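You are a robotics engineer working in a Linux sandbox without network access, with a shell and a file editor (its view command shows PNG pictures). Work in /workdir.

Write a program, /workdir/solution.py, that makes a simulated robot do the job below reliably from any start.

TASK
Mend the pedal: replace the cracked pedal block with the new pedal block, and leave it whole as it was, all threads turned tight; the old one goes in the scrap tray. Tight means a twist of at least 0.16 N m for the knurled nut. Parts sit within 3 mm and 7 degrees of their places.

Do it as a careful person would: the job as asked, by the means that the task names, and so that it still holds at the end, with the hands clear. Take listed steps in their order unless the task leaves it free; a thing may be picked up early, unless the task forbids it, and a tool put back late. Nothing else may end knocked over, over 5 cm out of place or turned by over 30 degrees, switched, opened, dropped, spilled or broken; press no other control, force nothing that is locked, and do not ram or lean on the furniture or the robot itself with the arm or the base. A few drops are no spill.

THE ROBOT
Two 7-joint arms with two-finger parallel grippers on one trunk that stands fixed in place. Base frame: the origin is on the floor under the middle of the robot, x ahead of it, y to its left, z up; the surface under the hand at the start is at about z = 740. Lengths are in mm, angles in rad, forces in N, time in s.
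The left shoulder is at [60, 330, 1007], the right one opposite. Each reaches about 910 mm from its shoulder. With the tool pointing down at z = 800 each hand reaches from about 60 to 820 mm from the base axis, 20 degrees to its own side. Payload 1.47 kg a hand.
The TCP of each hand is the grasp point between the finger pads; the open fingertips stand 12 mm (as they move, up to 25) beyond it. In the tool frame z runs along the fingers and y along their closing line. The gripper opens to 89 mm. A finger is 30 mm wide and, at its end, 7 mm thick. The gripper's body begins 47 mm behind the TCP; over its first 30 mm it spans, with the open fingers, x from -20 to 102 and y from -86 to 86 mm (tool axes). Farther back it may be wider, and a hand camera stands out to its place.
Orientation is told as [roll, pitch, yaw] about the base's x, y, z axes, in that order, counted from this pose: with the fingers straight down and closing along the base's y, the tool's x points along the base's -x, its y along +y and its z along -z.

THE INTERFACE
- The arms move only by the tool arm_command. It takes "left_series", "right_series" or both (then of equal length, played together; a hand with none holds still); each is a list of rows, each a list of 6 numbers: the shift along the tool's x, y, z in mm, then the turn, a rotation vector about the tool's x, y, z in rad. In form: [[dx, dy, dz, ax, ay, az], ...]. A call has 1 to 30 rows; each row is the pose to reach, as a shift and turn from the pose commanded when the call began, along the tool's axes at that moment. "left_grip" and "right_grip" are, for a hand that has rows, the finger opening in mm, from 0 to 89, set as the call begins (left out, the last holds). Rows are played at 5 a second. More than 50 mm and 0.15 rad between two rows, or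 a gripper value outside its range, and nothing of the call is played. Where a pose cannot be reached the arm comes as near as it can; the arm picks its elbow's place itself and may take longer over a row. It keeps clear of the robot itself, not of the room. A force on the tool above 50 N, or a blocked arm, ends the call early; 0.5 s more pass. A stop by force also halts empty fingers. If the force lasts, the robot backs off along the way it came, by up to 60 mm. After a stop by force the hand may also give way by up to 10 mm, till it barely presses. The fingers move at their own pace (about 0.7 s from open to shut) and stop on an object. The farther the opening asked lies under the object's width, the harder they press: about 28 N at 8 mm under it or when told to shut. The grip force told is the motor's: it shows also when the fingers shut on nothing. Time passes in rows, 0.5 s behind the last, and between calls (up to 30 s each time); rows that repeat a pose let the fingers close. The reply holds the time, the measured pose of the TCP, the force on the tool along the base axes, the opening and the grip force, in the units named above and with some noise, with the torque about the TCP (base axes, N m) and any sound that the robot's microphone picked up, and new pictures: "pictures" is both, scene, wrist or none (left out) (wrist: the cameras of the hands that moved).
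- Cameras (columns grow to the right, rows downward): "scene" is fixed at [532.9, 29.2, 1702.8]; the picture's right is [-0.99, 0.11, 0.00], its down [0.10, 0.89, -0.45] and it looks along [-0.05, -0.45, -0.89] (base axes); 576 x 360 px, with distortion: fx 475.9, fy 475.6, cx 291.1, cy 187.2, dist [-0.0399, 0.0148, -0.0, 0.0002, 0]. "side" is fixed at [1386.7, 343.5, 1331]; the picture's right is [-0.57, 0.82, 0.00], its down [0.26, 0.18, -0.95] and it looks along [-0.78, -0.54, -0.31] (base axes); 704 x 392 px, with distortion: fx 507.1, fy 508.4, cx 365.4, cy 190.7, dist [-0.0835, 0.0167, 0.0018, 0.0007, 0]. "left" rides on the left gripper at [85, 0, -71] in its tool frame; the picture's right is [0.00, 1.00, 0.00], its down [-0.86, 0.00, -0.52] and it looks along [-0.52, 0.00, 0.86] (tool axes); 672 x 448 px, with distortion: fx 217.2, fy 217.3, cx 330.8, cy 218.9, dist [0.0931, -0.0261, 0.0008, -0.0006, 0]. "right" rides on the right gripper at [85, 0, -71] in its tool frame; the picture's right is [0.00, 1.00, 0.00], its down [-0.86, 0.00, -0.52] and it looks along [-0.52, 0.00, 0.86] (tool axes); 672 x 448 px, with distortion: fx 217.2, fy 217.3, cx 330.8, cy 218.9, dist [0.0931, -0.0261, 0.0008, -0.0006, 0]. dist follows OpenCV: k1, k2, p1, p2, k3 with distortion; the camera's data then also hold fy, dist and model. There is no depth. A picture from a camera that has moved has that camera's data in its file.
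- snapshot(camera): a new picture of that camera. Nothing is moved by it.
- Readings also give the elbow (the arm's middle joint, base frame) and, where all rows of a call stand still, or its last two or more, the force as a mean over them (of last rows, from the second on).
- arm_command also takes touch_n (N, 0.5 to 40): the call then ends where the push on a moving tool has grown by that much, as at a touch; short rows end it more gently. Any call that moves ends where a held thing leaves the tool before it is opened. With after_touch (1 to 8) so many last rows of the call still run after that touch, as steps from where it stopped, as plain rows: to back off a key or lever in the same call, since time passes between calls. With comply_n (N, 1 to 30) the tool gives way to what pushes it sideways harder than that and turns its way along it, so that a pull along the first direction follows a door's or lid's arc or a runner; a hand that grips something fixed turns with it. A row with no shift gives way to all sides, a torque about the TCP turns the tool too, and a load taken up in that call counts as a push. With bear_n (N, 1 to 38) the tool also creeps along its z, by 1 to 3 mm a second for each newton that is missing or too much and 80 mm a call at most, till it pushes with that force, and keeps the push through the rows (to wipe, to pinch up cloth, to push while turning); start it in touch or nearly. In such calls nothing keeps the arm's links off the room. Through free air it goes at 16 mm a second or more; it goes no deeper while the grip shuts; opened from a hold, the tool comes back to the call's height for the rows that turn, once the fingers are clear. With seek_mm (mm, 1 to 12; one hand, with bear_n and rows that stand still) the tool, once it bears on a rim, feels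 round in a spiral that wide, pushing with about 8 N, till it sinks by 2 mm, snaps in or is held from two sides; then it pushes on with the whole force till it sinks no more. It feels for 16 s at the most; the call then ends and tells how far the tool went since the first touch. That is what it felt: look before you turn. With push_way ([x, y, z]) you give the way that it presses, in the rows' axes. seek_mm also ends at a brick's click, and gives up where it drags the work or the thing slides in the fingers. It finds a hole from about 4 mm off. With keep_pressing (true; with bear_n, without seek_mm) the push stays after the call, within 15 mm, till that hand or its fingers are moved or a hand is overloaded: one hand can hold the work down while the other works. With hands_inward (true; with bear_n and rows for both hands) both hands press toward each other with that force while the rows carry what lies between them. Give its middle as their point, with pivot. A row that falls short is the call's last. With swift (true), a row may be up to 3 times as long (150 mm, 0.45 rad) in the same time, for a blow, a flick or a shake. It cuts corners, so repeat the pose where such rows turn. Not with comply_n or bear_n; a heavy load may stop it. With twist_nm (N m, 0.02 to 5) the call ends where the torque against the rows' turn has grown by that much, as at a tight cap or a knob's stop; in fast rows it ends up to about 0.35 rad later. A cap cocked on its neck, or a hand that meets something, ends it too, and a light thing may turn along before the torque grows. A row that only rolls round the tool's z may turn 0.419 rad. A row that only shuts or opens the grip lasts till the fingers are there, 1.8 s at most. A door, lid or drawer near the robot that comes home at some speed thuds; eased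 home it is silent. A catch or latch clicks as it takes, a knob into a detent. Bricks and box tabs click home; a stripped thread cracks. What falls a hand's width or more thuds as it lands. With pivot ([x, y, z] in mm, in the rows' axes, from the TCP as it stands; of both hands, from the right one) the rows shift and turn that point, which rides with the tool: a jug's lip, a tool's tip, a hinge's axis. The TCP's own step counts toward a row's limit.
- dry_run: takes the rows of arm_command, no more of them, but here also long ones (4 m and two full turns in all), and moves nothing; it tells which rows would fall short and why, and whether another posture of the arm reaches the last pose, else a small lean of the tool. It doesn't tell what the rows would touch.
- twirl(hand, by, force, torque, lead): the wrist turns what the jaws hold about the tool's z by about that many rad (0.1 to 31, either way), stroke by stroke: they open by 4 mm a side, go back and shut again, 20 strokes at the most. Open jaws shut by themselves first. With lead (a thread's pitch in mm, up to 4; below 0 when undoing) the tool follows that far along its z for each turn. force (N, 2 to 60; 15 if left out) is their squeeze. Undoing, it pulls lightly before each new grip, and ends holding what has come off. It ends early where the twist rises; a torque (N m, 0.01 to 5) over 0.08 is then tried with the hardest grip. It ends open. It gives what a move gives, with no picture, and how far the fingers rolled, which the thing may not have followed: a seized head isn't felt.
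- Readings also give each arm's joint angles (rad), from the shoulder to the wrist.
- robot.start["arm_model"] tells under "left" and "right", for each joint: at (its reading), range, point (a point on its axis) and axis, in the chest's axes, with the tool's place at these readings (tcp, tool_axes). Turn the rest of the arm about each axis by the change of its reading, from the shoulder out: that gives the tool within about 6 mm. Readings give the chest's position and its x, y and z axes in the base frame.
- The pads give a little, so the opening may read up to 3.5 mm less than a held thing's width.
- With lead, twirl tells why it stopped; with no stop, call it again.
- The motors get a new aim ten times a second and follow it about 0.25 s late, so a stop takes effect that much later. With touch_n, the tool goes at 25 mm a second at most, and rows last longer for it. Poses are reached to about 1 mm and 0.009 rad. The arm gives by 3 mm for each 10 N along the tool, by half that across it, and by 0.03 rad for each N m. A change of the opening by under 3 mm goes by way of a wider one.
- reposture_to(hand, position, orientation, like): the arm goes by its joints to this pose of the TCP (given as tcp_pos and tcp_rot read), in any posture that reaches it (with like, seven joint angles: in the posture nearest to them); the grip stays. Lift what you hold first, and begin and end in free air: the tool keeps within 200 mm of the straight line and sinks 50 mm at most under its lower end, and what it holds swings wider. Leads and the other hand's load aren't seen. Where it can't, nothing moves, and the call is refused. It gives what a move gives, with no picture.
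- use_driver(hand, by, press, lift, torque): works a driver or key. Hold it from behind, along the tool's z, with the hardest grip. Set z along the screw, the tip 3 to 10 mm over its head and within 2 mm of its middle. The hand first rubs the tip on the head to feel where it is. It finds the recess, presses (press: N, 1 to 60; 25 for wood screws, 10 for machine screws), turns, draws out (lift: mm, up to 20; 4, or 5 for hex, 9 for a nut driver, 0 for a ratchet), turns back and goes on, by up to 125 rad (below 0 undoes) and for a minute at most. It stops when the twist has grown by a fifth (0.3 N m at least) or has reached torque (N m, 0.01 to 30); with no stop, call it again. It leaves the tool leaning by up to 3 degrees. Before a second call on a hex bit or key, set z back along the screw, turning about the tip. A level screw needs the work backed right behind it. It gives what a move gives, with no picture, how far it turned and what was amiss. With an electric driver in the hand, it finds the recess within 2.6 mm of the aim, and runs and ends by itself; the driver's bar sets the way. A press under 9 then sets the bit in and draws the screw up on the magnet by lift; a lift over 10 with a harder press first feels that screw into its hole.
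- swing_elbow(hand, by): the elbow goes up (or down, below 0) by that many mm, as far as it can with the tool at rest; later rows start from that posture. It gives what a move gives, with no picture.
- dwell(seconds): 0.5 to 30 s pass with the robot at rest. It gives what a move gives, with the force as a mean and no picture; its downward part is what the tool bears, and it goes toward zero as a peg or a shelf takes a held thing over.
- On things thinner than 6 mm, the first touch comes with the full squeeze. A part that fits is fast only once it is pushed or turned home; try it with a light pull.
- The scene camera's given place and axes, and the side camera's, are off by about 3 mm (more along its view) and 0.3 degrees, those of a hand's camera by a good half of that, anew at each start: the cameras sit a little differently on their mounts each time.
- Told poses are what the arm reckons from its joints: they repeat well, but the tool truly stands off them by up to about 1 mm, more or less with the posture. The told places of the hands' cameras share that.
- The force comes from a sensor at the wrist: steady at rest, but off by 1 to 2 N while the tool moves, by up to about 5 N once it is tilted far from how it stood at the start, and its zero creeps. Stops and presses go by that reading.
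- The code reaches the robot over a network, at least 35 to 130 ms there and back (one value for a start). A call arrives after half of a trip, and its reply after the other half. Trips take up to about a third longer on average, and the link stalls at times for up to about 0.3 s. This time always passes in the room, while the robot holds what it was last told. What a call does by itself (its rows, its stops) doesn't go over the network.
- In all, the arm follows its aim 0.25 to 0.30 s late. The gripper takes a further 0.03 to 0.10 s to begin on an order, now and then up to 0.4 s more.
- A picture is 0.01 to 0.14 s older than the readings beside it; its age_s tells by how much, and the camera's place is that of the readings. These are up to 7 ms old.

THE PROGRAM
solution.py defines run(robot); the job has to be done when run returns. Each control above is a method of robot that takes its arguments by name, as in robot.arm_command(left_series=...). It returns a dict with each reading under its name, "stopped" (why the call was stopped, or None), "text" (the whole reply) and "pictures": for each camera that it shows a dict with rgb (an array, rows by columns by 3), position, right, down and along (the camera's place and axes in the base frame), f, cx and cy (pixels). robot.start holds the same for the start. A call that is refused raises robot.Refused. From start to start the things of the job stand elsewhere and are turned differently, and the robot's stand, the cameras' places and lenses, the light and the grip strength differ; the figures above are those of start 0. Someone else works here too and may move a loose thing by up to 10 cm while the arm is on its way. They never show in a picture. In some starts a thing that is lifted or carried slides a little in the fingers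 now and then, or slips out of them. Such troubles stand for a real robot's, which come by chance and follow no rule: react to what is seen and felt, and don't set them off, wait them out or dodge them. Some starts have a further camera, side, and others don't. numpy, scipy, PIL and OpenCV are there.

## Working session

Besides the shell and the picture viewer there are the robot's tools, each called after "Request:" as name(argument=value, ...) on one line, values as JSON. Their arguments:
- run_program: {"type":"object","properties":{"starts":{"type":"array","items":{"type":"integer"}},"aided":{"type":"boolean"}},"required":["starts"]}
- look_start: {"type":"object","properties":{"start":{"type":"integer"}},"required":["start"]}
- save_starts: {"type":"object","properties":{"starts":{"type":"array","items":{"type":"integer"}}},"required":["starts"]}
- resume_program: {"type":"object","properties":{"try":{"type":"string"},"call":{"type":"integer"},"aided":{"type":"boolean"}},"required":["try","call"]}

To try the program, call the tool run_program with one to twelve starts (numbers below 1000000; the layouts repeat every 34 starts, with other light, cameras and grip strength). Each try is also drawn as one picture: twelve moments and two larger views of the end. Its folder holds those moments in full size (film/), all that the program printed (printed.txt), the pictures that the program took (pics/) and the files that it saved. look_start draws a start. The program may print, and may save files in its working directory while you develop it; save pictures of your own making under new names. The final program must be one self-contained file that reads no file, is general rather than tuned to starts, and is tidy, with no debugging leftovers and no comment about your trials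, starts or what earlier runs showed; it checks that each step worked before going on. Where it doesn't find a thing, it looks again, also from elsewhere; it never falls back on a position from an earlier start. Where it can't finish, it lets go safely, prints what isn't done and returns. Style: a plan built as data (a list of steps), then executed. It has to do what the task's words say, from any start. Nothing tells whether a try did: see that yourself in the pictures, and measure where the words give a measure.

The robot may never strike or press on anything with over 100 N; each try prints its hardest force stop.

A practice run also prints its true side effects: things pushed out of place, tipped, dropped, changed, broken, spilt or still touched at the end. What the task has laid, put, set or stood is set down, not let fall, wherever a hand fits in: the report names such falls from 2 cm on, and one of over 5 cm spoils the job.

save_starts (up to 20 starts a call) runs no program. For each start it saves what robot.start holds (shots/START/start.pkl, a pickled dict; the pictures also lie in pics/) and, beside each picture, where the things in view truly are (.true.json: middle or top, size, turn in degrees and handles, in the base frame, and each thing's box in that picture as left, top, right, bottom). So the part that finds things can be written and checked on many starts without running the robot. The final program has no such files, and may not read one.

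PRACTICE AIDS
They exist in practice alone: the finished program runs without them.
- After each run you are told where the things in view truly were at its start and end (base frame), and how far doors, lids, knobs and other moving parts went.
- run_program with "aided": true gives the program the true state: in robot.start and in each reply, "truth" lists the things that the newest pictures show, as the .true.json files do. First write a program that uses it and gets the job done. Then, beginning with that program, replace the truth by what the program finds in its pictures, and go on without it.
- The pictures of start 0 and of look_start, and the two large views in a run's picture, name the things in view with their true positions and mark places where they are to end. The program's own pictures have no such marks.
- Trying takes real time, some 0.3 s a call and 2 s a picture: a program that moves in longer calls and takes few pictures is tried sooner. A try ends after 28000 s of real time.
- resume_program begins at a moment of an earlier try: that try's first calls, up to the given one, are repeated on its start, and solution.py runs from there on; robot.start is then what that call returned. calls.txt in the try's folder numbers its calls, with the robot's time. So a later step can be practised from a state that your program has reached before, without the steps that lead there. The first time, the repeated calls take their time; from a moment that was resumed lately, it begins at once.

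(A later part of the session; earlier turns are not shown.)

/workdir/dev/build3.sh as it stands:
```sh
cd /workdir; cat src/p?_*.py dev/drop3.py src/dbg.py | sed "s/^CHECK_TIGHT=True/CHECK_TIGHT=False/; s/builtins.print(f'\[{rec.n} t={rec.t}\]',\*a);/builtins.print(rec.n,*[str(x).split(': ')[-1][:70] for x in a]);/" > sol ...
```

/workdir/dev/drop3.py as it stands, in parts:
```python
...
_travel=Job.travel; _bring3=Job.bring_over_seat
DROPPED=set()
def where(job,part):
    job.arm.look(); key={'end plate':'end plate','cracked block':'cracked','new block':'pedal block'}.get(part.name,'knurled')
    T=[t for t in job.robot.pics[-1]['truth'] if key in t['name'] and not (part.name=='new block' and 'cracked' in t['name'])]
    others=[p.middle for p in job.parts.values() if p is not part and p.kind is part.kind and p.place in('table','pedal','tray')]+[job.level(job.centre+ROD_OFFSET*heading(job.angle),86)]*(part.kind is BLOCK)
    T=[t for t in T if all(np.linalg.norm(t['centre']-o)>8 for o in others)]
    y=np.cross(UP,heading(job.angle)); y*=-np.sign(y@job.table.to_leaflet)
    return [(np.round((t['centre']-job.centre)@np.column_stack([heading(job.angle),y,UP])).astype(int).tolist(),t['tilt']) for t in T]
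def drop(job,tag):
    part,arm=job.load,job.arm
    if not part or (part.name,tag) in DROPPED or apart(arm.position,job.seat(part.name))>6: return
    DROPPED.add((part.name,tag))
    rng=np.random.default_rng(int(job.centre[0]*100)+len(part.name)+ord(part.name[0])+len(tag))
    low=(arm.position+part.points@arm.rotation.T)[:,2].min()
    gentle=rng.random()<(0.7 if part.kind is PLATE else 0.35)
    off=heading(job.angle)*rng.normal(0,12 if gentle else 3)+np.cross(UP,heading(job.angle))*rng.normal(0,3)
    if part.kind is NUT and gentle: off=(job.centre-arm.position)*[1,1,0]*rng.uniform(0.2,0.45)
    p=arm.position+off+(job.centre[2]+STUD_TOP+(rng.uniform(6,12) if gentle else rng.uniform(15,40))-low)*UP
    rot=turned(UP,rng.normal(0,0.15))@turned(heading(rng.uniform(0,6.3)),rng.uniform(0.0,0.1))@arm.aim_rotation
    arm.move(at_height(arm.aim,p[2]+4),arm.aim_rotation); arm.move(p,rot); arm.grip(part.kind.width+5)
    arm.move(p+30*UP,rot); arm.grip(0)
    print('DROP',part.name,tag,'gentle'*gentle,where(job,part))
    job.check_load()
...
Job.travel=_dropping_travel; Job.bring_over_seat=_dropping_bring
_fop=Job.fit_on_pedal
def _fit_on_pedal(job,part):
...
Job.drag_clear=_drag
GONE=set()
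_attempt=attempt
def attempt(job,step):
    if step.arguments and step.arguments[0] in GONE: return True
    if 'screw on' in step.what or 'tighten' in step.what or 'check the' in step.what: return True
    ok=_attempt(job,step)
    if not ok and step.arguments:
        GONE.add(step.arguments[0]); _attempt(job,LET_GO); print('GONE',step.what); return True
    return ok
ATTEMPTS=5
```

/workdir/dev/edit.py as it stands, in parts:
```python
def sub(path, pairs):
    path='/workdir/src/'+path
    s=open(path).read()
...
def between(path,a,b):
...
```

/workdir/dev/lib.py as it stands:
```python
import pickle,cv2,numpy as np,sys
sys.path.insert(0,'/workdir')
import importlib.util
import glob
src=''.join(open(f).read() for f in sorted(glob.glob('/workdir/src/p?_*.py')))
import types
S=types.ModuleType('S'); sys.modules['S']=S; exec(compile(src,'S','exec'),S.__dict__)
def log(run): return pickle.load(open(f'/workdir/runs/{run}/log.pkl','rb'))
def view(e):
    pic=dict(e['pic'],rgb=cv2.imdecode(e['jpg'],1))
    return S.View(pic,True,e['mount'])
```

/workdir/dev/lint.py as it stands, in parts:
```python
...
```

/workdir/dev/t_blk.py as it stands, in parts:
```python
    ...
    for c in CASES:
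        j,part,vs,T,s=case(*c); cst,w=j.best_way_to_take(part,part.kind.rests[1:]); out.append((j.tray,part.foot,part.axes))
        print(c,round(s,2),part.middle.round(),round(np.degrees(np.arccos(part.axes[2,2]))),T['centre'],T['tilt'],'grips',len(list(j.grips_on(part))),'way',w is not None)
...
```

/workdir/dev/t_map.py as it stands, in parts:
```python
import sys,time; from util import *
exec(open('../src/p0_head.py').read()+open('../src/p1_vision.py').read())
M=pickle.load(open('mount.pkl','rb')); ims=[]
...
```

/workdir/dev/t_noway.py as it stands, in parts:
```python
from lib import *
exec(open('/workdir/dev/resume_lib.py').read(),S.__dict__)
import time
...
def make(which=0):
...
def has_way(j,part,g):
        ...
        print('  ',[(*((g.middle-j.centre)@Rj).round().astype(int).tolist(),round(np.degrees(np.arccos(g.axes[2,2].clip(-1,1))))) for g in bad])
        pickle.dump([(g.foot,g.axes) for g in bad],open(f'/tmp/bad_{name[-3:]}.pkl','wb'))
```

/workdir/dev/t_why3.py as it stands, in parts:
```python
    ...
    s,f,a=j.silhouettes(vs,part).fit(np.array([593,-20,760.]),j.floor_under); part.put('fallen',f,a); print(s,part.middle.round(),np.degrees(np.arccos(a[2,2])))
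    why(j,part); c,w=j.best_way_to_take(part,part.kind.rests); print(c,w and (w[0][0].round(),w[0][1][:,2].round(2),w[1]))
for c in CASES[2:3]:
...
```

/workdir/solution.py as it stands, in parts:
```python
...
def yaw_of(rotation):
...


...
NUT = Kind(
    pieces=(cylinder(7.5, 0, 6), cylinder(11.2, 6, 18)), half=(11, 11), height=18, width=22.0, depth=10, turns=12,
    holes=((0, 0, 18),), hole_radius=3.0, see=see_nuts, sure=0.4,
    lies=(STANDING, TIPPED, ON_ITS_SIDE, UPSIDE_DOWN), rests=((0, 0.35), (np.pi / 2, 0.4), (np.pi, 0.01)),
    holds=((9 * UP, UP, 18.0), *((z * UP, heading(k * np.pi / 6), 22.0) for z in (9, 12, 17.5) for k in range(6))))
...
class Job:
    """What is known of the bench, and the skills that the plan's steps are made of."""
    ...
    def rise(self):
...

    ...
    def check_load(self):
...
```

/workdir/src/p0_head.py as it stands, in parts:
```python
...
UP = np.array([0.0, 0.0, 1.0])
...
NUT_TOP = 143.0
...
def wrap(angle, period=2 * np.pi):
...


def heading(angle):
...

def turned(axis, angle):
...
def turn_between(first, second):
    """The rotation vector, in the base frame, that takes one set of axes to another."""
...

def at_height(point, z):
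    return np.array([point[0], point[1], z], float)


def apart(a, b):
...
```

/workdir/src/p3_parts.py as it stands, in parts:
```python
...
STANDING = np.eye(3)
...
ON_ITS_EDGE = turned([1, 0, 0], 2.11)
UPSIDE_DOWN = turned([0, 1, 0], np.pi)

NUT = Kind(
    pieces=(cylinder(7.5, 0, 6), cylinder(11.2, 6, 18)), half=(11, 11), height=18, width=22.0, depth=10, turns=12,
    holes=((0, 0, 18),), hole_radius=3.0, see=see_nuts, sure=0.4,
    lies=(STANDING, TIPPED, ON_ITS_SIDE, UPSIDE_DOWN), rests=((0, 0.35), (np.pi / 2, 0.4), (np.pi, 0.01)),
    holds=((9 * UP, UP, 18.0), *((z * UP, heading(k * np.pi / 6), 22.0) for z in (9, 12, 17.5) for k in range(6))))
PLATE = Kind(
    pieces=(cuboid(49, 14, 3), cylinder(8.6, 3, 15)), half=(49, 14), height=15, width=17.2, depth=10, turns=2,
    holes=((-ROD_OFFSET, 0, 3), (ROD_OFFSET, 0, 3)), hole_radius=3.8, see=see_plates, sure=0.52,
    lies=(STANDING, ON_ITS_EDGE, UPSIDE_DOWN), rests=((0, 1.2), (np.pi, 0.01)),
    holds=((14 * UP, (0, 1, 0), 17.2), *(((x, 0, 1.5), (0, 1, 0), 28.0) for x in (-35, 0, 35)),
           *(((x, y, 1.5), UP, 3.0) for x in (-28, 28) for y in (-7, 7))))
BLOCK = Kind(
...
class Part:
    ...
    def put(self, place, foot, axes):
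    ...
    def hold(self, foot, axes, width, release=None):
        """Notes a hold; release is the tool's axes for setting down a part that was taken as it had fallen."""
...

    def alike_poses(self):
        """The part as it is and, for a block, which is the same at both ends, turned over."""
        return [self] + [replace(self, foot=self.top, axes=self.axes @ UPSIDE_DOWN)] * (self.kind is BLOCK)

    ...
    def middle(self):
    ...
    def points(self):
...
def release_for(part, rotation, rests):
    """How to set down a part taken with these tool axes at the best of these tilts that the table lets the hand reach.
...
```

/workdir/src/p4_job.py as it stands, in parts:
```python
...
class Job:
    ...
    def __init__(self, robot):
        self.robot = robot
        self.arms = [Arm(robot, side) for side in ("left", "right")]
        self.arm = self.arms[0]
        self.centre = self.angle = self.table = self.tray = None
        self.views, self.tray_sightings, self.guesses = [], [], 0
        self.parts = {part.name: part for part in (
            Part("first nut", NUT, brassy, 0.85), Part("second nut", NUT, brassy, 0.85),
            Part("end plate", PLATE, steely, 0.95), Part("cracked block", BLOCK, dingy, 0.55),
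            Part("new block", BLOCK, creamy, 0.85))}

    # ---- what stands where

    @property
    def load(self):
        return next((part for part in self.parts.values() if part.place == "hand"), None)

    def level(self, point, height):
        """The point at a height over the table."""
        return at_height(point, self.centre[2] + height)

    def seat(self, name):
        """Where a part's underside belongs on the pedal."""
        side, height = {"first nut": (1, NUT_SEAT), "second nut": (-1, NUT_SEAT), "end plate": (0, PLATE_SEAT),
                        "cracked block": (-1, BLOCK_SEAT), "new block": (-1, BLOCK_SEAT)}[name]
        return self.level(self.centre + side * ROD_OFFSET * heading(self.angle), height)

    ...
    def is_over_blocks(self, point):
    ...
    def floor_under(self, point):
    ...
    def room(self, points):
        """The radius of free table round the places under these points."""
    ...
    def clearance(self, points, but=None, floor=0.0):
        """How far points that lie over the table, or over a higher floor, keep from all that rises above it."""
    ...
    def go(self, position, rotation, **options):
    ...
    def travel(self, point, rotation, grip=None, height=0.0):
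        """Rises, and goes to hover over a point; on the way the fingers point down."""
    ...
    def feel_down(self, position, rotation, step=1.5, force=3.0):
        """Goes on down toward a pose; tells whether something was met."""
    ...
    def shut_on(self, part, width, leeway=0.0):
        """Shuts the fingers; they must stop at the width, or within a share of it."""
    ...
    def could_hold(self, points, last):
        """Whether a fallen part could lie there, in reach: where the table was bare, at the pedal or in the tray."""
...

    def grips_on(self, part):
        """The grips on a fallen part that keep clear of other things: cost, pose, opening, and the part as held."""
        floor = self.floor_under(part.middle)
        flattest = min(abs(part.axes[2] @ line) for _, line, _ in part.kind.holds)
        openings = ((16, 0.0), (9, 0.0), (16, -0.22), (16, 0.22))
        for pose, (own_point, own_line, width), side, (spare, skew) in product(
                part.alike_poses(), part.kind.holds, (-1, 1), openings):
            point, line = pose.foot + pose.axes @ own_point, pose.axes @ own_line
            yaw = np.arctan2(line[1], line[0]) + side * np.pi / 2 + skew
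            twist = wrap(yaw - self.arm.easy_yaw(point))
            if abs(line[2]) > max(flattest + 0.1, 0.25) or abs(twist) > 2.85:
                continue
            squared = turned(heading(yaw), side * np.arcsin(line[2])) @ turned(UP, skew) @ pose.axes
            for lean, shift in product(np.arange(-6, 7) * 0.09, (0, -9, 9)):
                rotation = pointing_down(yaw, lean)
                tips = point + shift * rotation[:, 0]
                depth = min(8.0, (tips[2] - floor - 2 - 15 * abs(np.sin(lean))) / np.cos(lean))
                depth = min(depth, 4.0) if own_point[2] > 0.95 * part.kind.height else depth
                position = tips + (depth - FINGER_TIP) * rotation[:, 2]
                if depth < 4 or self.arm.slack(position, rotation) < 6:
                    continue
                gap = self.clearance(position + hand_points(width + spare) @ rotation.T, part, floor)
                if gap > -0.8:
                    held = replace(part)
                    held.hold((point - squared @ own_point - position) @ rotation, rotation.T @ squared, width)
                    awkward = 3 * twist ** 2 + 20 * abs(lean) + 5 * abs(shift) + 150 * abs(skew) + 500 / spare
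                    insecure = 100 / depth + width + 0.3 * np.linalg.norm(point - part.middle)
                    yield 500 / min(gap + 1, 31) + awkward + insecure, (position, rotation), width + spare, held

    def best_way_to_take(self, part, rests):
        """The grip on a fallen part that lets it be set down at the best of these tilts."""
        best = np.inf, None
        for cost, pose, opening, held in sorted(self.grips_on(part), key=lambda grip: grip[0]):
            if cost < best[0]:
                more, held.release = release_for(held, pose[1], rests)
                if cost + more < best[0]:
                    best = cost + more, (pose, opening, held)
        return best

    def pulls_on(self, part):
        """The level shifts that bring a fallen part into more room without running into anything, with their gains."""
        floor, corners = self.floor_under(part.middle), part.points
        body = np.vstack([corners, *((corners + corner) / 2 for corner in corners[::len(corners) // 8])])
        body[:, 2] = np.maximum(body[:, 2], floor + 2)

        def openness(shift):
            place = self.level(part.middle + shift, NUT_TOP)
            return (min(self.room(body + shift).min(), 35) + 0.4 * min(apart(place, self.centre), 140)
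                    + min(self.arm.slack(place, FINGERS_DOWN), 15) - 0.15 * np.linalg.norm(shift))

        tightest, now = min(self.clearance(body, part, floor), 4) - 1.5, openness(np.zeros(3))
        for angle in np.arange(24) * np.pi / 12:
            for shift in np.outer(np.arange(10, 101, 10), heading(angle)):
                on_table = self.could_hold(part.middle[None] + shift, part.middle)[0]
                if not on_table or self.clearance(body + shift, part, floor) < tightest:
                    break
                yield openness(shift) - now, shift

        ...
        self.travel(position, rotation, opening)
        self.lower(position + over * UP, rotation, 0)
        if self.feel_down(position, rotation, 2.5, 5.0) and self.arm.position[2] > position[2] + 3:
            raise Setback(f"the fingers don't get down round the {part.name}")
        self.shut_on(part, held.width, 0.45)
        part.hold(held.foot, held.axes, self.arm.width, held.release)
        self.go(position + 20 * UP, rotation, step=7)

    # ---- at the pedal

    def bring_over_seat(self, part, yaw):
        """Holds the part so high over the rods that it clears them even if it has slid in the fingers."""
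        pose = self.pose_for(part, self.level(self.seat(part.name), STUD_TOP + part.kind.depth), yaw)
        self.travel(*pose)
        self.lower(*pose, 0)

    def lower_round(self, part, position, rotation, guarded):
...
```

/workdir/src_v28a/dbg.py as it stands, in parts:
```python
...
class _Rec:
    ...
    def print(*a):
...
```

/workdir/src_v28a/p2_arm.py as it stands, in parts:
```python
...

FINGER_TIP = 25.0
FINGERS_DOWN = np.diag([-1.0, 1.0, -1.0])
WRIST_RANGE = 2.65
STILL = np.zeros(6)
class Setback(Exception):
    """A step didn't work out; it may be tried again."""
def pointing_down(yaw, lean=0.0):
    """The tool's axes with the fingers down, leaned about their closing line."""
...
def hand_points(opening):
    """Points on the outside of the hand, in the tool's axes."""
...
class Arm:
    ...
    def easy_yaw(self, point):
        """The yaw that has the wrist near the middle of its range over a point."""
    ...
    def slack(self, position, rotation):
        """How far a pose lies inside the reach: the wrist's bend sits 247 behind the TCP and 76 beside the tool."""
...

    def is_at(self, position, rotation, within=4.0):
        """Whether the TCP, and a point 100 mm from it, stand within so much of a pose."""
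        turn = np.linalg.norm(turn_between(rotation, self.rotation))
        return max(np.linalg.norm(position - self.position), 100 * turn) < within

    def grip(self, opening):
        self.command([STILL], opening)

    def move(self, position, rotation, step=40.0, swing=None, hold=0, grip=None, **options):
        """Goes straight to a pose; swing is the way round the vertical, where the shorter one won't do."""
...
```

```bash
cd /workdir && cp -r src src_v28b && cat > /tmp/e8.py <<'E'
import sys; sys.path.insert(0,'/workdir/dev')
from edit import *
old=between('p4_job.py','    def pulls_on(self, part):','    # ---- at the pedal')
sub('p4_job.py',[(old,'''    def shifts_of(self, part, way):
        """The shifts along a way that bring a fallen part into more room without running into anything, with gains."""
        floor, corners = self.floor_under(part.middle), part.points
        body = np.vstack([corners, *((corners + corner) / 2 for corner in corners[::len(corners) // 8])])
        body[:, 2] = np.maximum(body[:, 2], floor + 2)

        def openness(shift):
            place = self.level(part.middle + shift, NUT_TOP)
            return (min(self.room(body + shift).min(), 35) + 0.4 * min(apart(place, self.centre), 140)
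                    + min(self.arm.slack(place, FINGERS_DOWN), 15) - 0.15 * np.linalg.norm(shift))

        tightest, now = min(self.clearance(body, part, floor), 4) - 1.5, openness(np.zeros(3))
        for shift in np.outer(np.arange(10, 101, 10), way):
            on_table = self.could_hold(part.middle[None] + shift, part.middle)[0]
            if not on_table or self.clearance(body + shift, part, floor) < tightest:
                break
            yield openness(shift) - now, shift

    def pushes_on(self, part):
        """The pushes that free a fallen part: gain, the pose with the fingertips just behind it, and their shift."""
        hand, floor = hand_points(FORK), self.floor_under(part.middle)
        tips = hand[hand[:, 2] == FINGER_TIP]

        def is_free(position, rotation):
            gap = self.clearance(position + hand @ rotation.T, part, floor)
            return gap > 1.5 and self.arm.slack(position, rotation) > 6

        for way in map(heading, np.arange(24) * np.pi / 12):
            shifts = list(self.shifts_of(part, way))
            if max((gain for gain, _ in shifts), default=0) < 3:
                continue
            behind = part.middle + (((part.points - part.middle) @ way).min() - 4) * way
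            for twist, lean, about in product(np.arange(-8, 9) * 0.33, np.arange(-4, 5) * 0.17, (0, np.pi / 2)):
                yaw = self.arm.easy_yaw(part.middle) + twist
                rotation = turned(heading(yaw + about), lean) @ pointing_down(yaw)
                ends = tips @ rotation.T
                ends = ends[ends[:, 2] < ends[:, 2].min() + 8]
                position = behind - ends.mean(0) - ((ends - ends.mean(0)) @ way).max() * way
                position[2] = floor + 2 - ends[:, 2].min()
                awkward = 8 * abs(lean) + 0.5 * twist ** 2 + 8 * abs(rotation[:, 1] @ way)
                for gain, shift in shifts if is_free(position, rotation) else ():
                    if not is_free(position + shift, rotation):
                        break
                    if gain > 3:
                        yield gain - awkward, (position, rotation), shift

    def reach_down_to(self, part, position, rotation, opening):
        """Feels the way down to a pose at a fallen part."""
        over = part.points[:, 2].max() - self.floor_under(part.middle) + 8
        self.travel(position, rotation, opening)
        if self.feel_down(position + over * UP, rotation, 5.0, 7.0) or self.feel_down(position, rotation, 2.5, 5.0):
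            if self.arm.position[2] > position[2] + 3:
                self.blocked.append(position)
                raise Setback(f"the fingers don't get down to the {part.name}")

    def is_untried(self, position):
        return all(apart(position, place) > 4 for place in self.blocked)

    def push_clear(self, part):
        """Pushes a part that the fingers can't get round out into the open."""
        arm = self.arm
        pushes = [push for push in self.pushes_on(part) if self.is_untried(push[1][0])]
        if not pushes or self.is_over_blocks(part.middle):
            raise Setback(f"the hand has no way to the {part.name}")
        _, pose, shift = max(pushes, key=lambda push: push[0])
        self.reach_down_to(part, *pose, FORK)
        if not arm.move(arm.aim + shift, arm.aim_rotation, step=4, touch_n=6):
            self.blocked.append(pose[0])
        part.put("lost", self.level(part.middle + shift, 0), STANDING)
        self.go(arm.aim + 30 * UP - 0.05 * shift, arm.aim_rotation, step=7)

    def take_fallen(self, part, rests):
        _, way = self.best_way_to_take(part, rests)
        part.place = "lost"
        if way is None:
            self.push_clear(part)
            raise Setback(f"the {part.name} lay where the fingers couldn't get round it")
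        (position, rotation), opening, held = way
        self.reach_down_to(part, position, rotation, opening)
        self.shut_on(part, held.width, 0.45)
        part.hold(held.foot, held.axes, self.arm.width, held.release)
        self.go(position + 20 * UP, rotation, step=7)

'''),
("self.views, self.tray_sightings, self.guesses = [], [], 0","self.views, self.tray_sightings, self.blocked, self.guesses = [], [], [], 0"),
("if depth < 4 or self.arm.slack(position, rotation) < 6:","if depth < 4 or self.arm.slack(position, rotation) < 6 or not self.is_untried(position):")])
sub('p2_arm.py',[("FINGER_TIP = 25.0\n","FINGER_TIP = 25.0\nFORK = 9.0\n")])
E
python /tmp/e8.py; cd dev; cat > t_push.py <<'E'
from t_noway import *
for name in sys.argv[1:]:
    j=make(); part=j.parts[name]; bad=pickle.load(open(f'/tmp/bad_{name[-3:]}.pkl','rb'))[:36]; res=[]; t=time.time()
    for f,a in bad:
        part.put('lost',f,a); n=0; m0=((part.middle-j.centre)@S.turned(S.UP,j.angle)).round().astype(int).tolist()
        while n<3:
            w=max(j.pushes_on(part),key=lambda p:p[0],default=None)
            if w is None: n=-1-n; break
            n+=1; f=part.foot+w[2]; part.put('lost',f,a); part.foot[2]+=j.floor_under(part.middle)-part.points[:,2].min()
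            if has_way(j,part,S.replace(part)): break
        else: n=9
        res.append((n,m0))
    print(name,round(time.time()-t),[r[0] for r in res],'\n  bad',[r for r in res if not 0<r[0]<9],'\n  good',[r for r in res if 0<r[0]<9])
E
OMP_NUM_THREADS=1 python t_push.py 'first nut' > /tmp/a.txt 2>&1 & OMP_NUM_THREADS=1 python t_push.py 'end plate' 'new block' > /tmp/b.txt 2>&1; wait; cat /tmp/a.txt /tmp/b.txt
```

```text
first nut 169 [-2, -1, -1, -1, -1, -1, -1, -1, 1, -1, -1, -1, -1, -1, -1, -1, -1, -1, -1, 1, -1, -1, -1, -1, -1, -1, -1, -1, -1, -1, -1, -1, -1, -1, 2, 2] 
  bad [(-2, [55, -38, 23]), (-1, [7, -63, 11]), (-1, [56, 9, 23]), (-1, [41, -20, 21]), (-1, [41, -9, 24]), (-1, [60, -7, 23]), (-1, [34, -59, 11]), (-1, [-41, -67, 9]), (-1, [38, -56, 11]), (-1, [-31, -75, 9]), (-1, [-22, -62, 9]), (-1, [40, -41, 23]), (-1, [2, -40, 21]), (-1, [-39, -13, 21]), (-1, [46, -73, 11]), (-1, [1, -63, 12]), (-1, [-47, -29, 21]), (-1, [-26, -68, 12]), (-1, [-28, -73, 11]), (-1, [-4, 39, 23]), (-1, [46, 21, 23]), (-1, [-32, 27, 23]), (-1, [-45, -30, 21]), (-1, [-14, -44, 24]), (-1, [-21, -68, 9]), (-1, [38, -41, 24]), (-1, [-38, 9, 21]), (-1, [-40, -56, 11]), (-1, [-50, 16, 23]), (-1, [-46, -31, 24]), (-1, [33, 17, 24]), (-1, [38, 6, 23])] 
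  good [(1, [106, -62, 12]), (1, [-16, 58, 11]), (2, [-84, -22, 12]), (2, [-64, -55, 11])]
end plate 213 [-1, -1, 1, -1, -1, -2, -3, -2, -1, 1, -2, -1, 1, -1, -2, -1, -1, -2, -1, -1, -1, -1, -1, -1, -1, -3, -1, -1, -1, -1, -2, 1, -2, -1, -1, -1] 
  bad [(-1, [41, -20, 20]), (-1, [41, -9, 23]), (-1, [36, 33, 20]), (-1, [-16, -38, 23]), (-2, [-38, 9, 20]), (-3, [-41, 36, 20]), (-2, [38, 6, 20]), (-1, [-84, -22, 8]), (-2, [-53, 18, 20]), (-1, [-25, -32, 20]), (-1, [-36, -41, 23]), (-2, [62, -7, 20]), (-1, [-37, -19, 20]), (-1, [45, -10, 23]), (-2, [-38, -59, 8]), (-1, [-77, -36, 8]), (-1, [46, -31, 23]), (-1, [-6, 43, 20]), (-1, [-38, -27, 20]), (-1, [48, -23, 23]), (-1, [42, -11, 23]), (-1, [-59, -25, 20]), (-3, [-56, 5, 20]), (-1, [-1, 42, 20]), (-1, [-31, 44, 20]), (-1, [-31, -22, 23]), (-1, [-36, 12, 23]), (-2, [-37, 20, 20]), (-2, [-40, 27, 20]), (-1, [-39, -14, 20]), (-1, [-31, -62, 8]), (-1, [51, -10, 20])] 
  good [(1, [60, -7, 23]), (1, [-47, 18, 23]), (1, [-97, 61, 8]), (1, [-41, 63, 8])]
new block 10 [-1, -1] 
  bad [(-1, [18, -44, 32]), (-1, [14, -40, 32])] 
  good []
```

```bash
cd /workdir && cat > dev/t_lean.py <<'E'
import re,sys
import lib
from t_noway import *
name=sys.argv[1]
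bad=pickle.load(open(f'/tmp/bad_{name[-3:]}.pkl','rb'))
for lean,shifts in (('np.arange(-9, 10) * 0.09','(0, -9, 9)'),('np.arange(-9, 10) * 0.09','(0, -8, 8, -13, 13)'),('np.arange(-12, 13) * 0.09','(0, -8, 8, -13, 13)')):
    s=lib.src.replace('product(np.arange(-6, 7) * 0.09, (0, -9, 9))',f'product({lean}, {shifts})'); exec(compile(s,'S','exec'),S.__dict__)
    j=make(); part=j.parts[name]; t=time.time(); left=[]
    for f,a in bad:
        g=S.replace(part,foot=f,axes=a)
        if not has_way(j,part,g): left.append((*((g.middle-j.centre)@S.turned(S.UP,j.angle)).round().astype(int).tolist(),round(np.degrees(np.arccos(a[2,2].clip(-1,1))))))
    print(name,lean,shifts,len(left),'of',len(bad),round(time.time()-t),'edge',j.table.leaflet_edge,flush=True)
print(left)
E
cd dev; OMP_NUM_THREADS=1 python t_lean.py 'first nut' > /tmp/a.txt 2>&1 & OMP_NUM_THREADS=1 python t_lean.py 'end plate' > /tmp/b.txt 2>&1; wait; cat /tmp/a.txt /tmp/b.txt
```

```text
first nut np.arange(-9, 10) * 0.09 (0, -9, 9) 18 of 75 68 edge 84.0
first nut np.arange(-9, 10) * 0.09 (0, -8, 8, -13, 13) 16 of 75 108 edge 84.0
first nut np.arange(-12, 13) * 0.09 (0, -8, 8, -13, 13) 4 of 75 67 edge 84.0
[(60, -7, 23, 90), (34, -59, 11, 90), (106, -62, 12, 49), (32, -42, 24, 49)]
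end plate np.arange(-9, 10) * 0.09 (0, -9, 9) 34 of 39 26 edge 84.0
end plate np.arange(-9, 10) * 0.09 (0, -8, 8, -13, 13) 32 of 39 44 edge 84.0
end plate np.arange(-12, 13) * 0.09 (0, -8, 8, -13, 13) 31 of 39 47 edge 84.0
[(41, -9, 23, 121), (60, -7, 23, 121), (36, 33, 20, 0), (-41, 36, 20, 0), (-53, 18, 20, 0), (-25, -32, 20, 0), (-97, 61, 8, 0), (-36, -41, 23, 121), (62, -7, 20, 0), (-37, -19, 20, 0), (45, -10, 23, 121), (-38, -59, 8, 0), (-77, -36, 8, 0), (46, -31, 23, 121), (-6, 43, 20, 0), (-38, -27, 20, 0), (48, -23, 23, 121), (42, -11, 23, 121), (-59, -25, 20, 0), (-1, 42, 20, 0), (-31, 44, 20, 0), (-31, -22, 23, 121), (-37, 20, 20, 0), (-41, 63, 8, 0), (-40, 27, 20, 0), (-39, -14, 20, 0), (-31, -62, 8, 0), (51, -10, 20, 0), (61, 0, 23, 121), (-46, -36, 20, 0), (-24, -41, 23, 121)]
```

```bash
cd /workdir && cat > /tmp/e9.py <<'E'
import sys; sys.path.insert(0,'/workdir/dev')
from edit import *
old=between('p4_job.py','    def grips_on(self, part):','    # ---- at the pedal')
sub('p4_job.py',[(old,'''    def grips_on(self, part):
        """The grips on a fallen part that keep clear of other things: cost, pose, opening, and the part as held."""
        floor = self.floor_under(part.middle)
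        holds = [(pose, point, pose.axes @ line, width) for pose in part.alike_poses()
                 for point, line, width in part.kind.holds if pose.foot[2] + pose.axes[2] @ point > floor + 6]
        steepest = max(min((abs(line[2]) for _, _, line, _ in holds), default=0) + 0.1, 0.25)
        openings = ((16, 0.0), (9, 0.0), (16, -0.22), (16, 0.22))
        for (pose, own_point, line, width), side, (spare, skew) in product(holds, (-1, 1), openings):
            point = pose.foot + pose.axes @ own_point
            yaw = np.arctan2(line[1], line[0]) + side * np.pi / 2 + skew
            twist = wrap(yaw - self.arm.easy_yaw(point))
            if abs(line[2]) > steepest or abs(twist) > 2.85:
                continue
            squared = turned(heading(yaw), side * np.arcsin(line[2])) @ turned(UP, skew) @ pose.axes
            for lean, shift in product(np.arange(-12, 13) * 0.09, (0, -9, 9)):
                rotation = pointing_down(yaw, lean)
                tips = point + shift * rotation[:, 0]
                depth = min(8.0, (tips[2] - floor - 2 - 15 * abs(np.sin(lean))) / np.cos(lean))
                depth = min(depth, 4.0) if own_point[2] > 0.95 * part.kind.height else depth
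                position = tips + (depth - FINGER_TIP) * rotation[:, 2]
                if depth < 4 or self.arm.slack(position, rotation) < 6:
                    continue
                gap = self.clearance(position + hand_points(width + spare) @ rotation.T, part, floor)
                if gap > -0.8:
                    held = replace(part)
                    held.hold((point - squared @ own_point - position) @ rotation, rotation.T @ squared, width)
                    awkward = 3 * twist ** 2 + 20 * abs(lean) + 200 * max(abs(lean) - 0.55, 0) + 500 / spare
                    insecure = 100 / depth + width + 5 * abs(shift) + 150 * abs(skew)
                    cost = 500 / min(gap + 1, 31) + awkward + insecure + 0.3 * np.linalg.norm(point - part.middle)
                    yield cost, (position, rotation), width + spare, held

    def best_way_to_take(self, part, rests):
        """The grip on a fallen part that lets it be set down at the best of these tilts; or None.

        Grips much like one that has just failed come last.
        """
        least, best = np.inf, None
        for cost, pose, opening, held in sorted(self.grips_on(part), key=lambda grip: grip[0]):
            cost += 700 * sum(pose_distance(*pose, *failed) < 15 for failed in self.failed_grips)
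            if cost < least:
                more, held.release = release_for(held, pose[1], rests)
                if cost + more < least:
                    least, best = cost + more, (pose, opening, held)
        return best

    def take_fallen(self, part, rests):
        way = self.best_way_to_take(part, rests)
        over = part.points[:, 2].max() - self.floor_under(part.middle) + 8
        part.place = "lost"
        if way is None:
            raise Setback(f"the hand has no way to the {part.name}")
        (position, rotation), opening, held = way
        self.failed_grips.append((position, rotation))
        self.travel(position, rotation, opening)
        met = self.feel_down(position + over * UP, rotation, 5.0, 7.0) or self.feel_down(position, rotation, 2.5, 5.0)
        if met and self.arm.position[2] > position[2] + 3:
            raise Setback(f"the fingers don't get down round the {part.name}")
        self.shut_on(part, held.width, 0.45)
        self.failed_grips.clear()
        part.hold(held.foot, held.axes, self.arm.width, held.release)
        self.go(position + 20 * UP, rotation, step=7)

'''),
("self.views, self.tray_sightings, self.blocked, self.guesses = [], [], [], 0","self.views, self.tray_sightings, self.failed_grips, self.guesses = [], [], [], 0")])
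sub('p2_arm.py',[("FORK = 9.0\n",""),
(between('p2_arm.py','    def is_at(self','    def grip(self'),'''    def is_at(self, position, rotation, within=4.0):
        return pose_distance(position, rotation, self.position, self.rotation) < within

''')])
sub('p0_head.py',[("def at_height(point, z):",'''def pose_distance(position, rotation, other_position, other_rotation):
    """How far two poses lie apart, at their origin or 100 mm from it."""
    return max(np.linalg.norm(position - other_position), 100 * np.linalg.norm(turn_between(rotation, other_rotation)))


def at_height(point, z):''')])
sub('p3_parts.py',[("    holds=((14 * UP, (0, 1, 0), 17.2), *(((x, 0, 1.5), (0, 1, 0), 28.0) for x in (-35, 0, 35)),\n","    holds=(*((14 * UP, heading(k * np.pi / 6), 17.2) for k in range(6)),\n           *(((x, 0, 1.5), (0, 1, 0), 28.0) for x in (-35, 0, 35)),\n")])
E
python /tmp/e9.py; cd dev; sed -i 's/cst,w=j.best_way_to_take/w=j.best_way_to_take/' t_blk.py; sed -i 's/c,w=j.best_way_to_take/c=0; w=j.best_way_to_take/g' t_top2.py t_why3.py; sed -i '/best_way_to_drag/d' t_why.py; (OMP_NUM_THREADS=1 python t_top2.py; OMP_NUM_THREADS=1 python t_blk.py) > /tmp/a.txt 2>&1 & OMP_NUM_THREADS=1 python t_noway.py 200 'end plate' 'first nut' > /tmp/b.txt 2>&1; wait; cat /tmp/a.txt /tmp/b.txt
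```

```text
031_start3 1.65 7 s 0 (array([ 21.,  -1., 154.]), array([ 0.,  0., -1.]), array([-0.11, -0.99,  0.  ]), 38.0, array([ 0.,  0., -1.]))
031_start9 1.72 7 s 0 (array([ 22.,   4., 151.]), array([-0.09, -0.15, -0.98]), array([ 0.25, -0.97,  0.  ]), 38.0, array([ 0.08,  0.13, -0.99]))
031_start1 1.61 7 s 0 (array([ 28.,   2., 163.]), array([-0.18, -0.3 , -0.94]), array([ 0.25, -0.97,  0.  ]), 38.0, array([-0.17, -0.3 , -0.94]))
031_start23 1.79 6 s 0 (array([-22.,   2., 155.]), array([ 0.07,  0.06, -1.  ]), array([-0.05, -1.  ,  0.  ]), 38.0, array([-0.29, -0.27, -0.92]))
031_start0 0.21 6 s 0 (array([  2.,  -6., 153.]), array([ 0.31,  0.18, -0.94]), array([-0.5 ,  0.87,  0.  ]), 38.0, array([-0.75, -0.43, -0.5 ]))
031_start2 0.25 6 s 0 (array([ 40., -16., 157.]), array([-0.32, -0.4 , -0.86]), array([-0.64, -0.77,  0.  ]), 38.0, array([ 0.2 ,  0.24, -0.95]))
031_start10 0.21 6 s 0 (array([ 36.,  -9., 153.]), array([-0.16, -0.31, -0.94]), array([-0.45, -0.89,  0.  ]), 38.0, array([ 0.4 ,  0.79, -0.46]))
031_start5 0.2 6 s 0 (array([ 15.,   6., 152.]), array([ 0.69,  0.23, -0.69]), array([-0.45, -0.89,  0.  ]), 38.0, array([-0.44, -0.15, -0.89]))
029_start257 1.06 [612. -10. 879.] 10.0 (array([613.,  -9., 902.]), array([ 0.,  0., -1.]), 33.2, 17.2, array([ 0.12,  0.12, -0.99]))
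030_start257 0.54 [637.  16. 870.] 0.0 (array([637.,  16., 893.]), array([ 0.,  0., -1.]), 33.2, 17.2, array([ 0.,  0., -1.]))
('032_start0', 295, 'cracked block') 1.04 [ 424. -387.  752.] 90 [422.0, -388.0, 752.0] 90 grips 662 way True
('032_start23', 401, 'cracked block') 1.47 [629. 119. 755.] 90 [629.0, 119.0, 756.0] 90 grips 1738 way True
('032_start1', 542, 'cracked block') 0.79 [562.  82. 768.] 63 [565.0, 86.0, 762.0] 93 grips 672 way True
('032_start10', 444, 'cracked block') 0.75 [642. 511. 777.] 0 [631.0, 506.0, 778.0] 146 grips 480 way True
('032_start2', 313, 'cracked block') 0.8 [442. 281. 761.] 77 [443.0, 283.0, 752.0] 90 grips 2054 way True
('032_start4', 350, 'cracked block') 0.76 [456.  48. 753.] 90 [458.0, 49.0, 757.0] 90 grips 1676 way True
end plate 73 of 200 56 s; leaflet side [ 0.1 -1.   0. ] tray [-173.  107.    0.]
   [(55, -38, 23, 121), (41, -9, 23, 121), (60, -7, 23, 121), (36, 33, 20, 0), (-16, -38, 23, 121), (27, 93, 11, 121), (-101, -13, 11, 121), (-22, 86, 11, 121), (61, 16, 23, 121), (30, 43, 23, 121), (-87, 17, 11, 121), (-80, 5, 11, 121), (85, 3, 11, 121), (69, -63, 11, 121), (-22, 39, 23, 121), (61, 24, 23, 121), (-47, 18, 23, 121), (-45, -39, 23, 121), (-77, -51, 11, 121), (-53, 18, 20, 0), (-25, -32, 20, 0), (39, 80, 11, 121), (-94, 45, 11, 121), (113, -12, 11, 121), (47, -40, 23, 121), (85, 13, 11, 121), (-36, -41, 23, 121), (-37, -19, 20, 0), (45, -10, 23, 121), (-38, -59, 8, 0), (-55, -16, 23, 121), (-49, 43, 23, 121), (46, -31, 23, 121), (79, 53, 11, 121), (38, 5, 23, 121), (87, 44, 11, 121), (97, 15, 11, 121), (-38, -27, 20, 0), (48, -23, 23, 121), (42, -11, 23, 121), (-10, -56, 11, 121), (-24, -42, 23, 121), (-10, 65, 11, 121), (52, -21, 23, 121), (46, -1, 23, 121), (-1, 42, 20, 0), (49, 33, 23, 121), (-40, 31, 23, 121), (-31, -22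, 23, 121), (-85, -56, 11, 121), (-36, 12, 23, 121), (-41, 70, 11, 121), (79, -18, 11, 121), (52, 16, 23, 121), (-34, 39, 23, 121), (-37, 20, 20, 0), (-36, -43, 23, 121), (80, 42, 11, 121), (57, 15, 23, 121), (-40, 27, 20, 0), (-39, -14, 20, 0), (-50, -66, 11, 121), (109, 8, 11, 121), (-31, -62, 8, 0), (-18, 41, 23, 121), (84, 4, 11, 121), (11, 68, 11, 121), (-27, 44, 23, 121), (51, -10, 20, 0), (61, 0, 23, 121), (-51, 2, 23, 121), (-46, -36, 20, 0), (-24, -41, 23, 121)]
first nut 18 of 200 84 s; leaflet side [ 0.1 -1.   0. ] tray [-173.  107.    0.]
   [(41, -20, 21, 180), (60, -7, 23, 90), (34, -59, 11, 90), (-41, -67, 9, 180), (106, -62, 12, 49), (-31, -75, 9, 180), (2, -40, 21, 180), (-47, -29, 21, 180), (-45, -30, 21, 180), (-38, 9, 21, 180), (-42, 13, 21, 180), (15, -39, 21, 180), (33, 0, 21, 180), (59, 19, 21, 180), (32, -42, 24, 49), (41, 24, 21, 180), (-58, -75, 9, 180), (33, -16, 21, 180)]
```

```bash
cd /workdir && cat > /tmp/e10.py <<'E'
import sys; sys.path.insert(0,'/workdir/dev')
from edit import *
old=between('p4_job.py','        holds = [(pose, point, pose.axes @ line, width)','            yaw = np.arctan2(line[1], line[0]) + side')
sub('p4_job.py',[(old,'''        steepest = max(min(abs(part.axes[2] @ line) for _, line, _ in part.holds) + 0.1, 0.25)
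        openings = ((16, 0.0), (9, 0.0), (16, -0.22), (16, 0.22))
        for pose, (own_point, own_line, width), side, (spare, skew) in product(
                part.alike_poses(), part.holds, (-1, 1), openings):
            point, line = pose.foot + pose.axes @ own_point, pose.axes @ own_line
''')])
sub('p3_parts.py',[("    holds=(*((14 * UP, heading(k * np.pi / 6), 17.2) for k in range(6)),\n           *(((x, 0, 1.5), (0, 1, 0), 28.0) for x in (-35, 0, 35)),\n","    holds=(*(((x, 0, 1.5), (0, 1, 0), 28.0) for x in (-35, 0, 35)),\n"),
("    holds=((9 * UP, UP, 18.0), *((z * UP, heading(k * np.pi / 6), 22.0) for z in (9, 12, 17.5) for k in range(6))))","    holds=((9 * UP, UP, 18.0), *((z * UP, line, 22.0) for z in (6, 9, 12, 17.5) for line in ALL_ROUND)))"),
("UPSIDE_DOWN = turned([0, 1, 0], np.pi)\n","UPSIDE_DOWN = turned([0, 1, 0], np.pi)\nALL_ROUND = [heading(k * np.pi / 6) for k in range(6)]\nCAP_HOLDS = tuple((14 * UP, line, 17.2) for line in ALL_ROUND)\n"),
("    def alike_poses(self):",'''    @property
    def holds(self):
        """The ways to take the part as it has fallen; a plate that is the right way up also has its cap."""
        return self.kind.holds + CAP_HOLDS * (self.kind is PLATE and bool(self.axes[2, 2] > 0.7))

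    def alike_poses(self):''')])
E
python /tmp/e10.py; cd dev; OMP_NUM_THREADS=1 python t_noway.py 200 'end plate' > /tmp/a.txt 2>&1 & OMP_NUM_THREADS=1 python t_noway.py 200 'first nut' > /tmp/b.txt 2>&1; wait; cat /tmp/a.txt /tmp/b.txt
```

```text
end plate 25 of 200 64 s; leaflet side [ 0.1 -1.   0. ] tray [-173.  107.    0.]
   [(41, -9, 23, 121), (60, -7, 23, 121), (36, 33, 20, 0), (-16, -38, 23, 121), (-47, 18, 23, 121), (-53, 18, 20, 0), (-25, -32, 20, 0), (-36, -41, 23, 121), (-37, -19, 20, 0), (45, -10, 23, 121), (-38, -59, 8, 0), (46, -31, 23, 121), (-38, -27, 20, 0), (48, -23, 23, 121), (42, -11, 23, 121), (-1, 42, 20, 0), (-31, -22, 23, 121), (-36, 12, 23, 121), (-37, 20, 20, 0), (-40, 27, 20, 0), (-39, -14, 20, 0), (-31, -62, 8, 0), (51, -10, 20, 0), (-46, -36, 20, 0), (-24, -41, 23, 121)]
first nut 4 of 200 45 s; leaflet side [ 0.1 -1.   0. ] tray [-173.  107.    0.]
   [(60, -7, 23, 90), (34, -59, 11, 90), (106, -62, 12, 49), (32, -42, 24, 49)]
```

```bash
cd /workdir && python - <<'E'
s=open('dev/drop3.py').read()
a=s.index('def drop(job,tag):'); b=s.index('_fop=Job.fit_on_pedal'); c=s.index('GONE=set()')
new=s[:a]+'''def drop(job):
    part,arm=job.load,job.arm
    DROPPED.add(part.name)
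    rng=np.random.default_rng(int(job.centre[0]*100)+len(part.name)+ord(part.name[0])+5)
    hand=hand_points(part.width+8); best=None
    while best is None:
        target=job.centre+rng.uniform(48,85)*heading(rng.uniform(0,6.3))
        for _ in range(250):
            rot=pointing_down(arm.easy_yaw(target)+rng.uniform(-2.3,2.3),rng.uniform(-0.8,0.8))
            for h in range(30+10*(part.kind is not NUT),110,8):
                p=target+h*UP-rot@part.middle
                body=p+np.vstack([part.points,(part.points+part.middle)/2])@rot.T
                if job.clearance(p+hand@rot.T)>5 and job.clearance(body)>4 and arm.slack(p,rot)>15:
                    if best is None or h<best[0]: best=h,p,rot
                    break
    h,p,rot=best
    _travel(job,p,rot); job.feel_down(p,rot,5,7); arm.grip(part.kind.width+8)
    job.rise(); arm.grip(0); job.travel(target,pointing_down(yaw_of(rot)),None,220) if False else None
    keep=part.place; part.place='lost'; _travel(job,target,pointing_down(yaw_of(rot)),None,220); part.place=keep
    print('DROP',part.name,h,where(job,part))
    job.check_load()
def _dropping_travel(job,point,rotation,grip=None,height=0.0):
    if job.load and job.load.release is None and job.load.name not in DROPPED: drop(job)
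    _travel(job,point,rotation,grip,height)
Job.travel=_dropping_travel
_bw=Job.best_way_to_take
def _best(job,part,rests):
    w=_bw(job,part,rests)
    if w: print('WAY lean %.2f open %d rel %.2f'%(np.arccos(-w[0][1][2,2].clip(-1,1)),w[1],np.arccos(-w[2].release[2,2].clip(-1,1))))
    return w
Job.best_way_to_take=_best
'''+s[c:].replace('ATTEMPTS=5','ATTEMPTS=6').replace("'check the' in step.what","'check the' in step.what or 'put on the end' in step.what")
open('dev/drop4.py','w').write(new)
E
sed 's/drop3/drop4/' dev/build3.sh > dev/build4.sh; sh dev/build4.sh; sed -n '/^_travel=Job.travel/,/^def drop/p' solution.py | head -5; python dev/lint.py | head -8
```

```text
_travel=Job.travel; _bring3=Job.bring_over_seat
DROPPED=set()
def where(job,part):
    job.arm.look(); key={'end plate':'end plate','cracked block':'cracked','new block':'pedal block'}.get(part.name,'knurled')
    T=[t for t in job.robot.pics[-1]['truth'] if key in t['name'] and not (part.name=='new block' and 'cracked' in t['name'])]
unused in pedal_candidates score
unused in _bring keep
unused in who s
unused def __getattr__
unused const _bring3
1305 121 return max(((score * all(apart(foot, nut.foot) > 15 for nut in nuts), foot, axes) for score, foot, axes in fits),
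1825 126 job.arm.look(); key={'end plate':'end plate','cracked block':'cracked','new block':'pedal block'}.get(part.name,'knurled')
1826 126 T=[t for t in job.robot.pics[-1]['truth'] if key in t['name'] and not (part.name=='new block' and 'cracked' in t['name'])]
```

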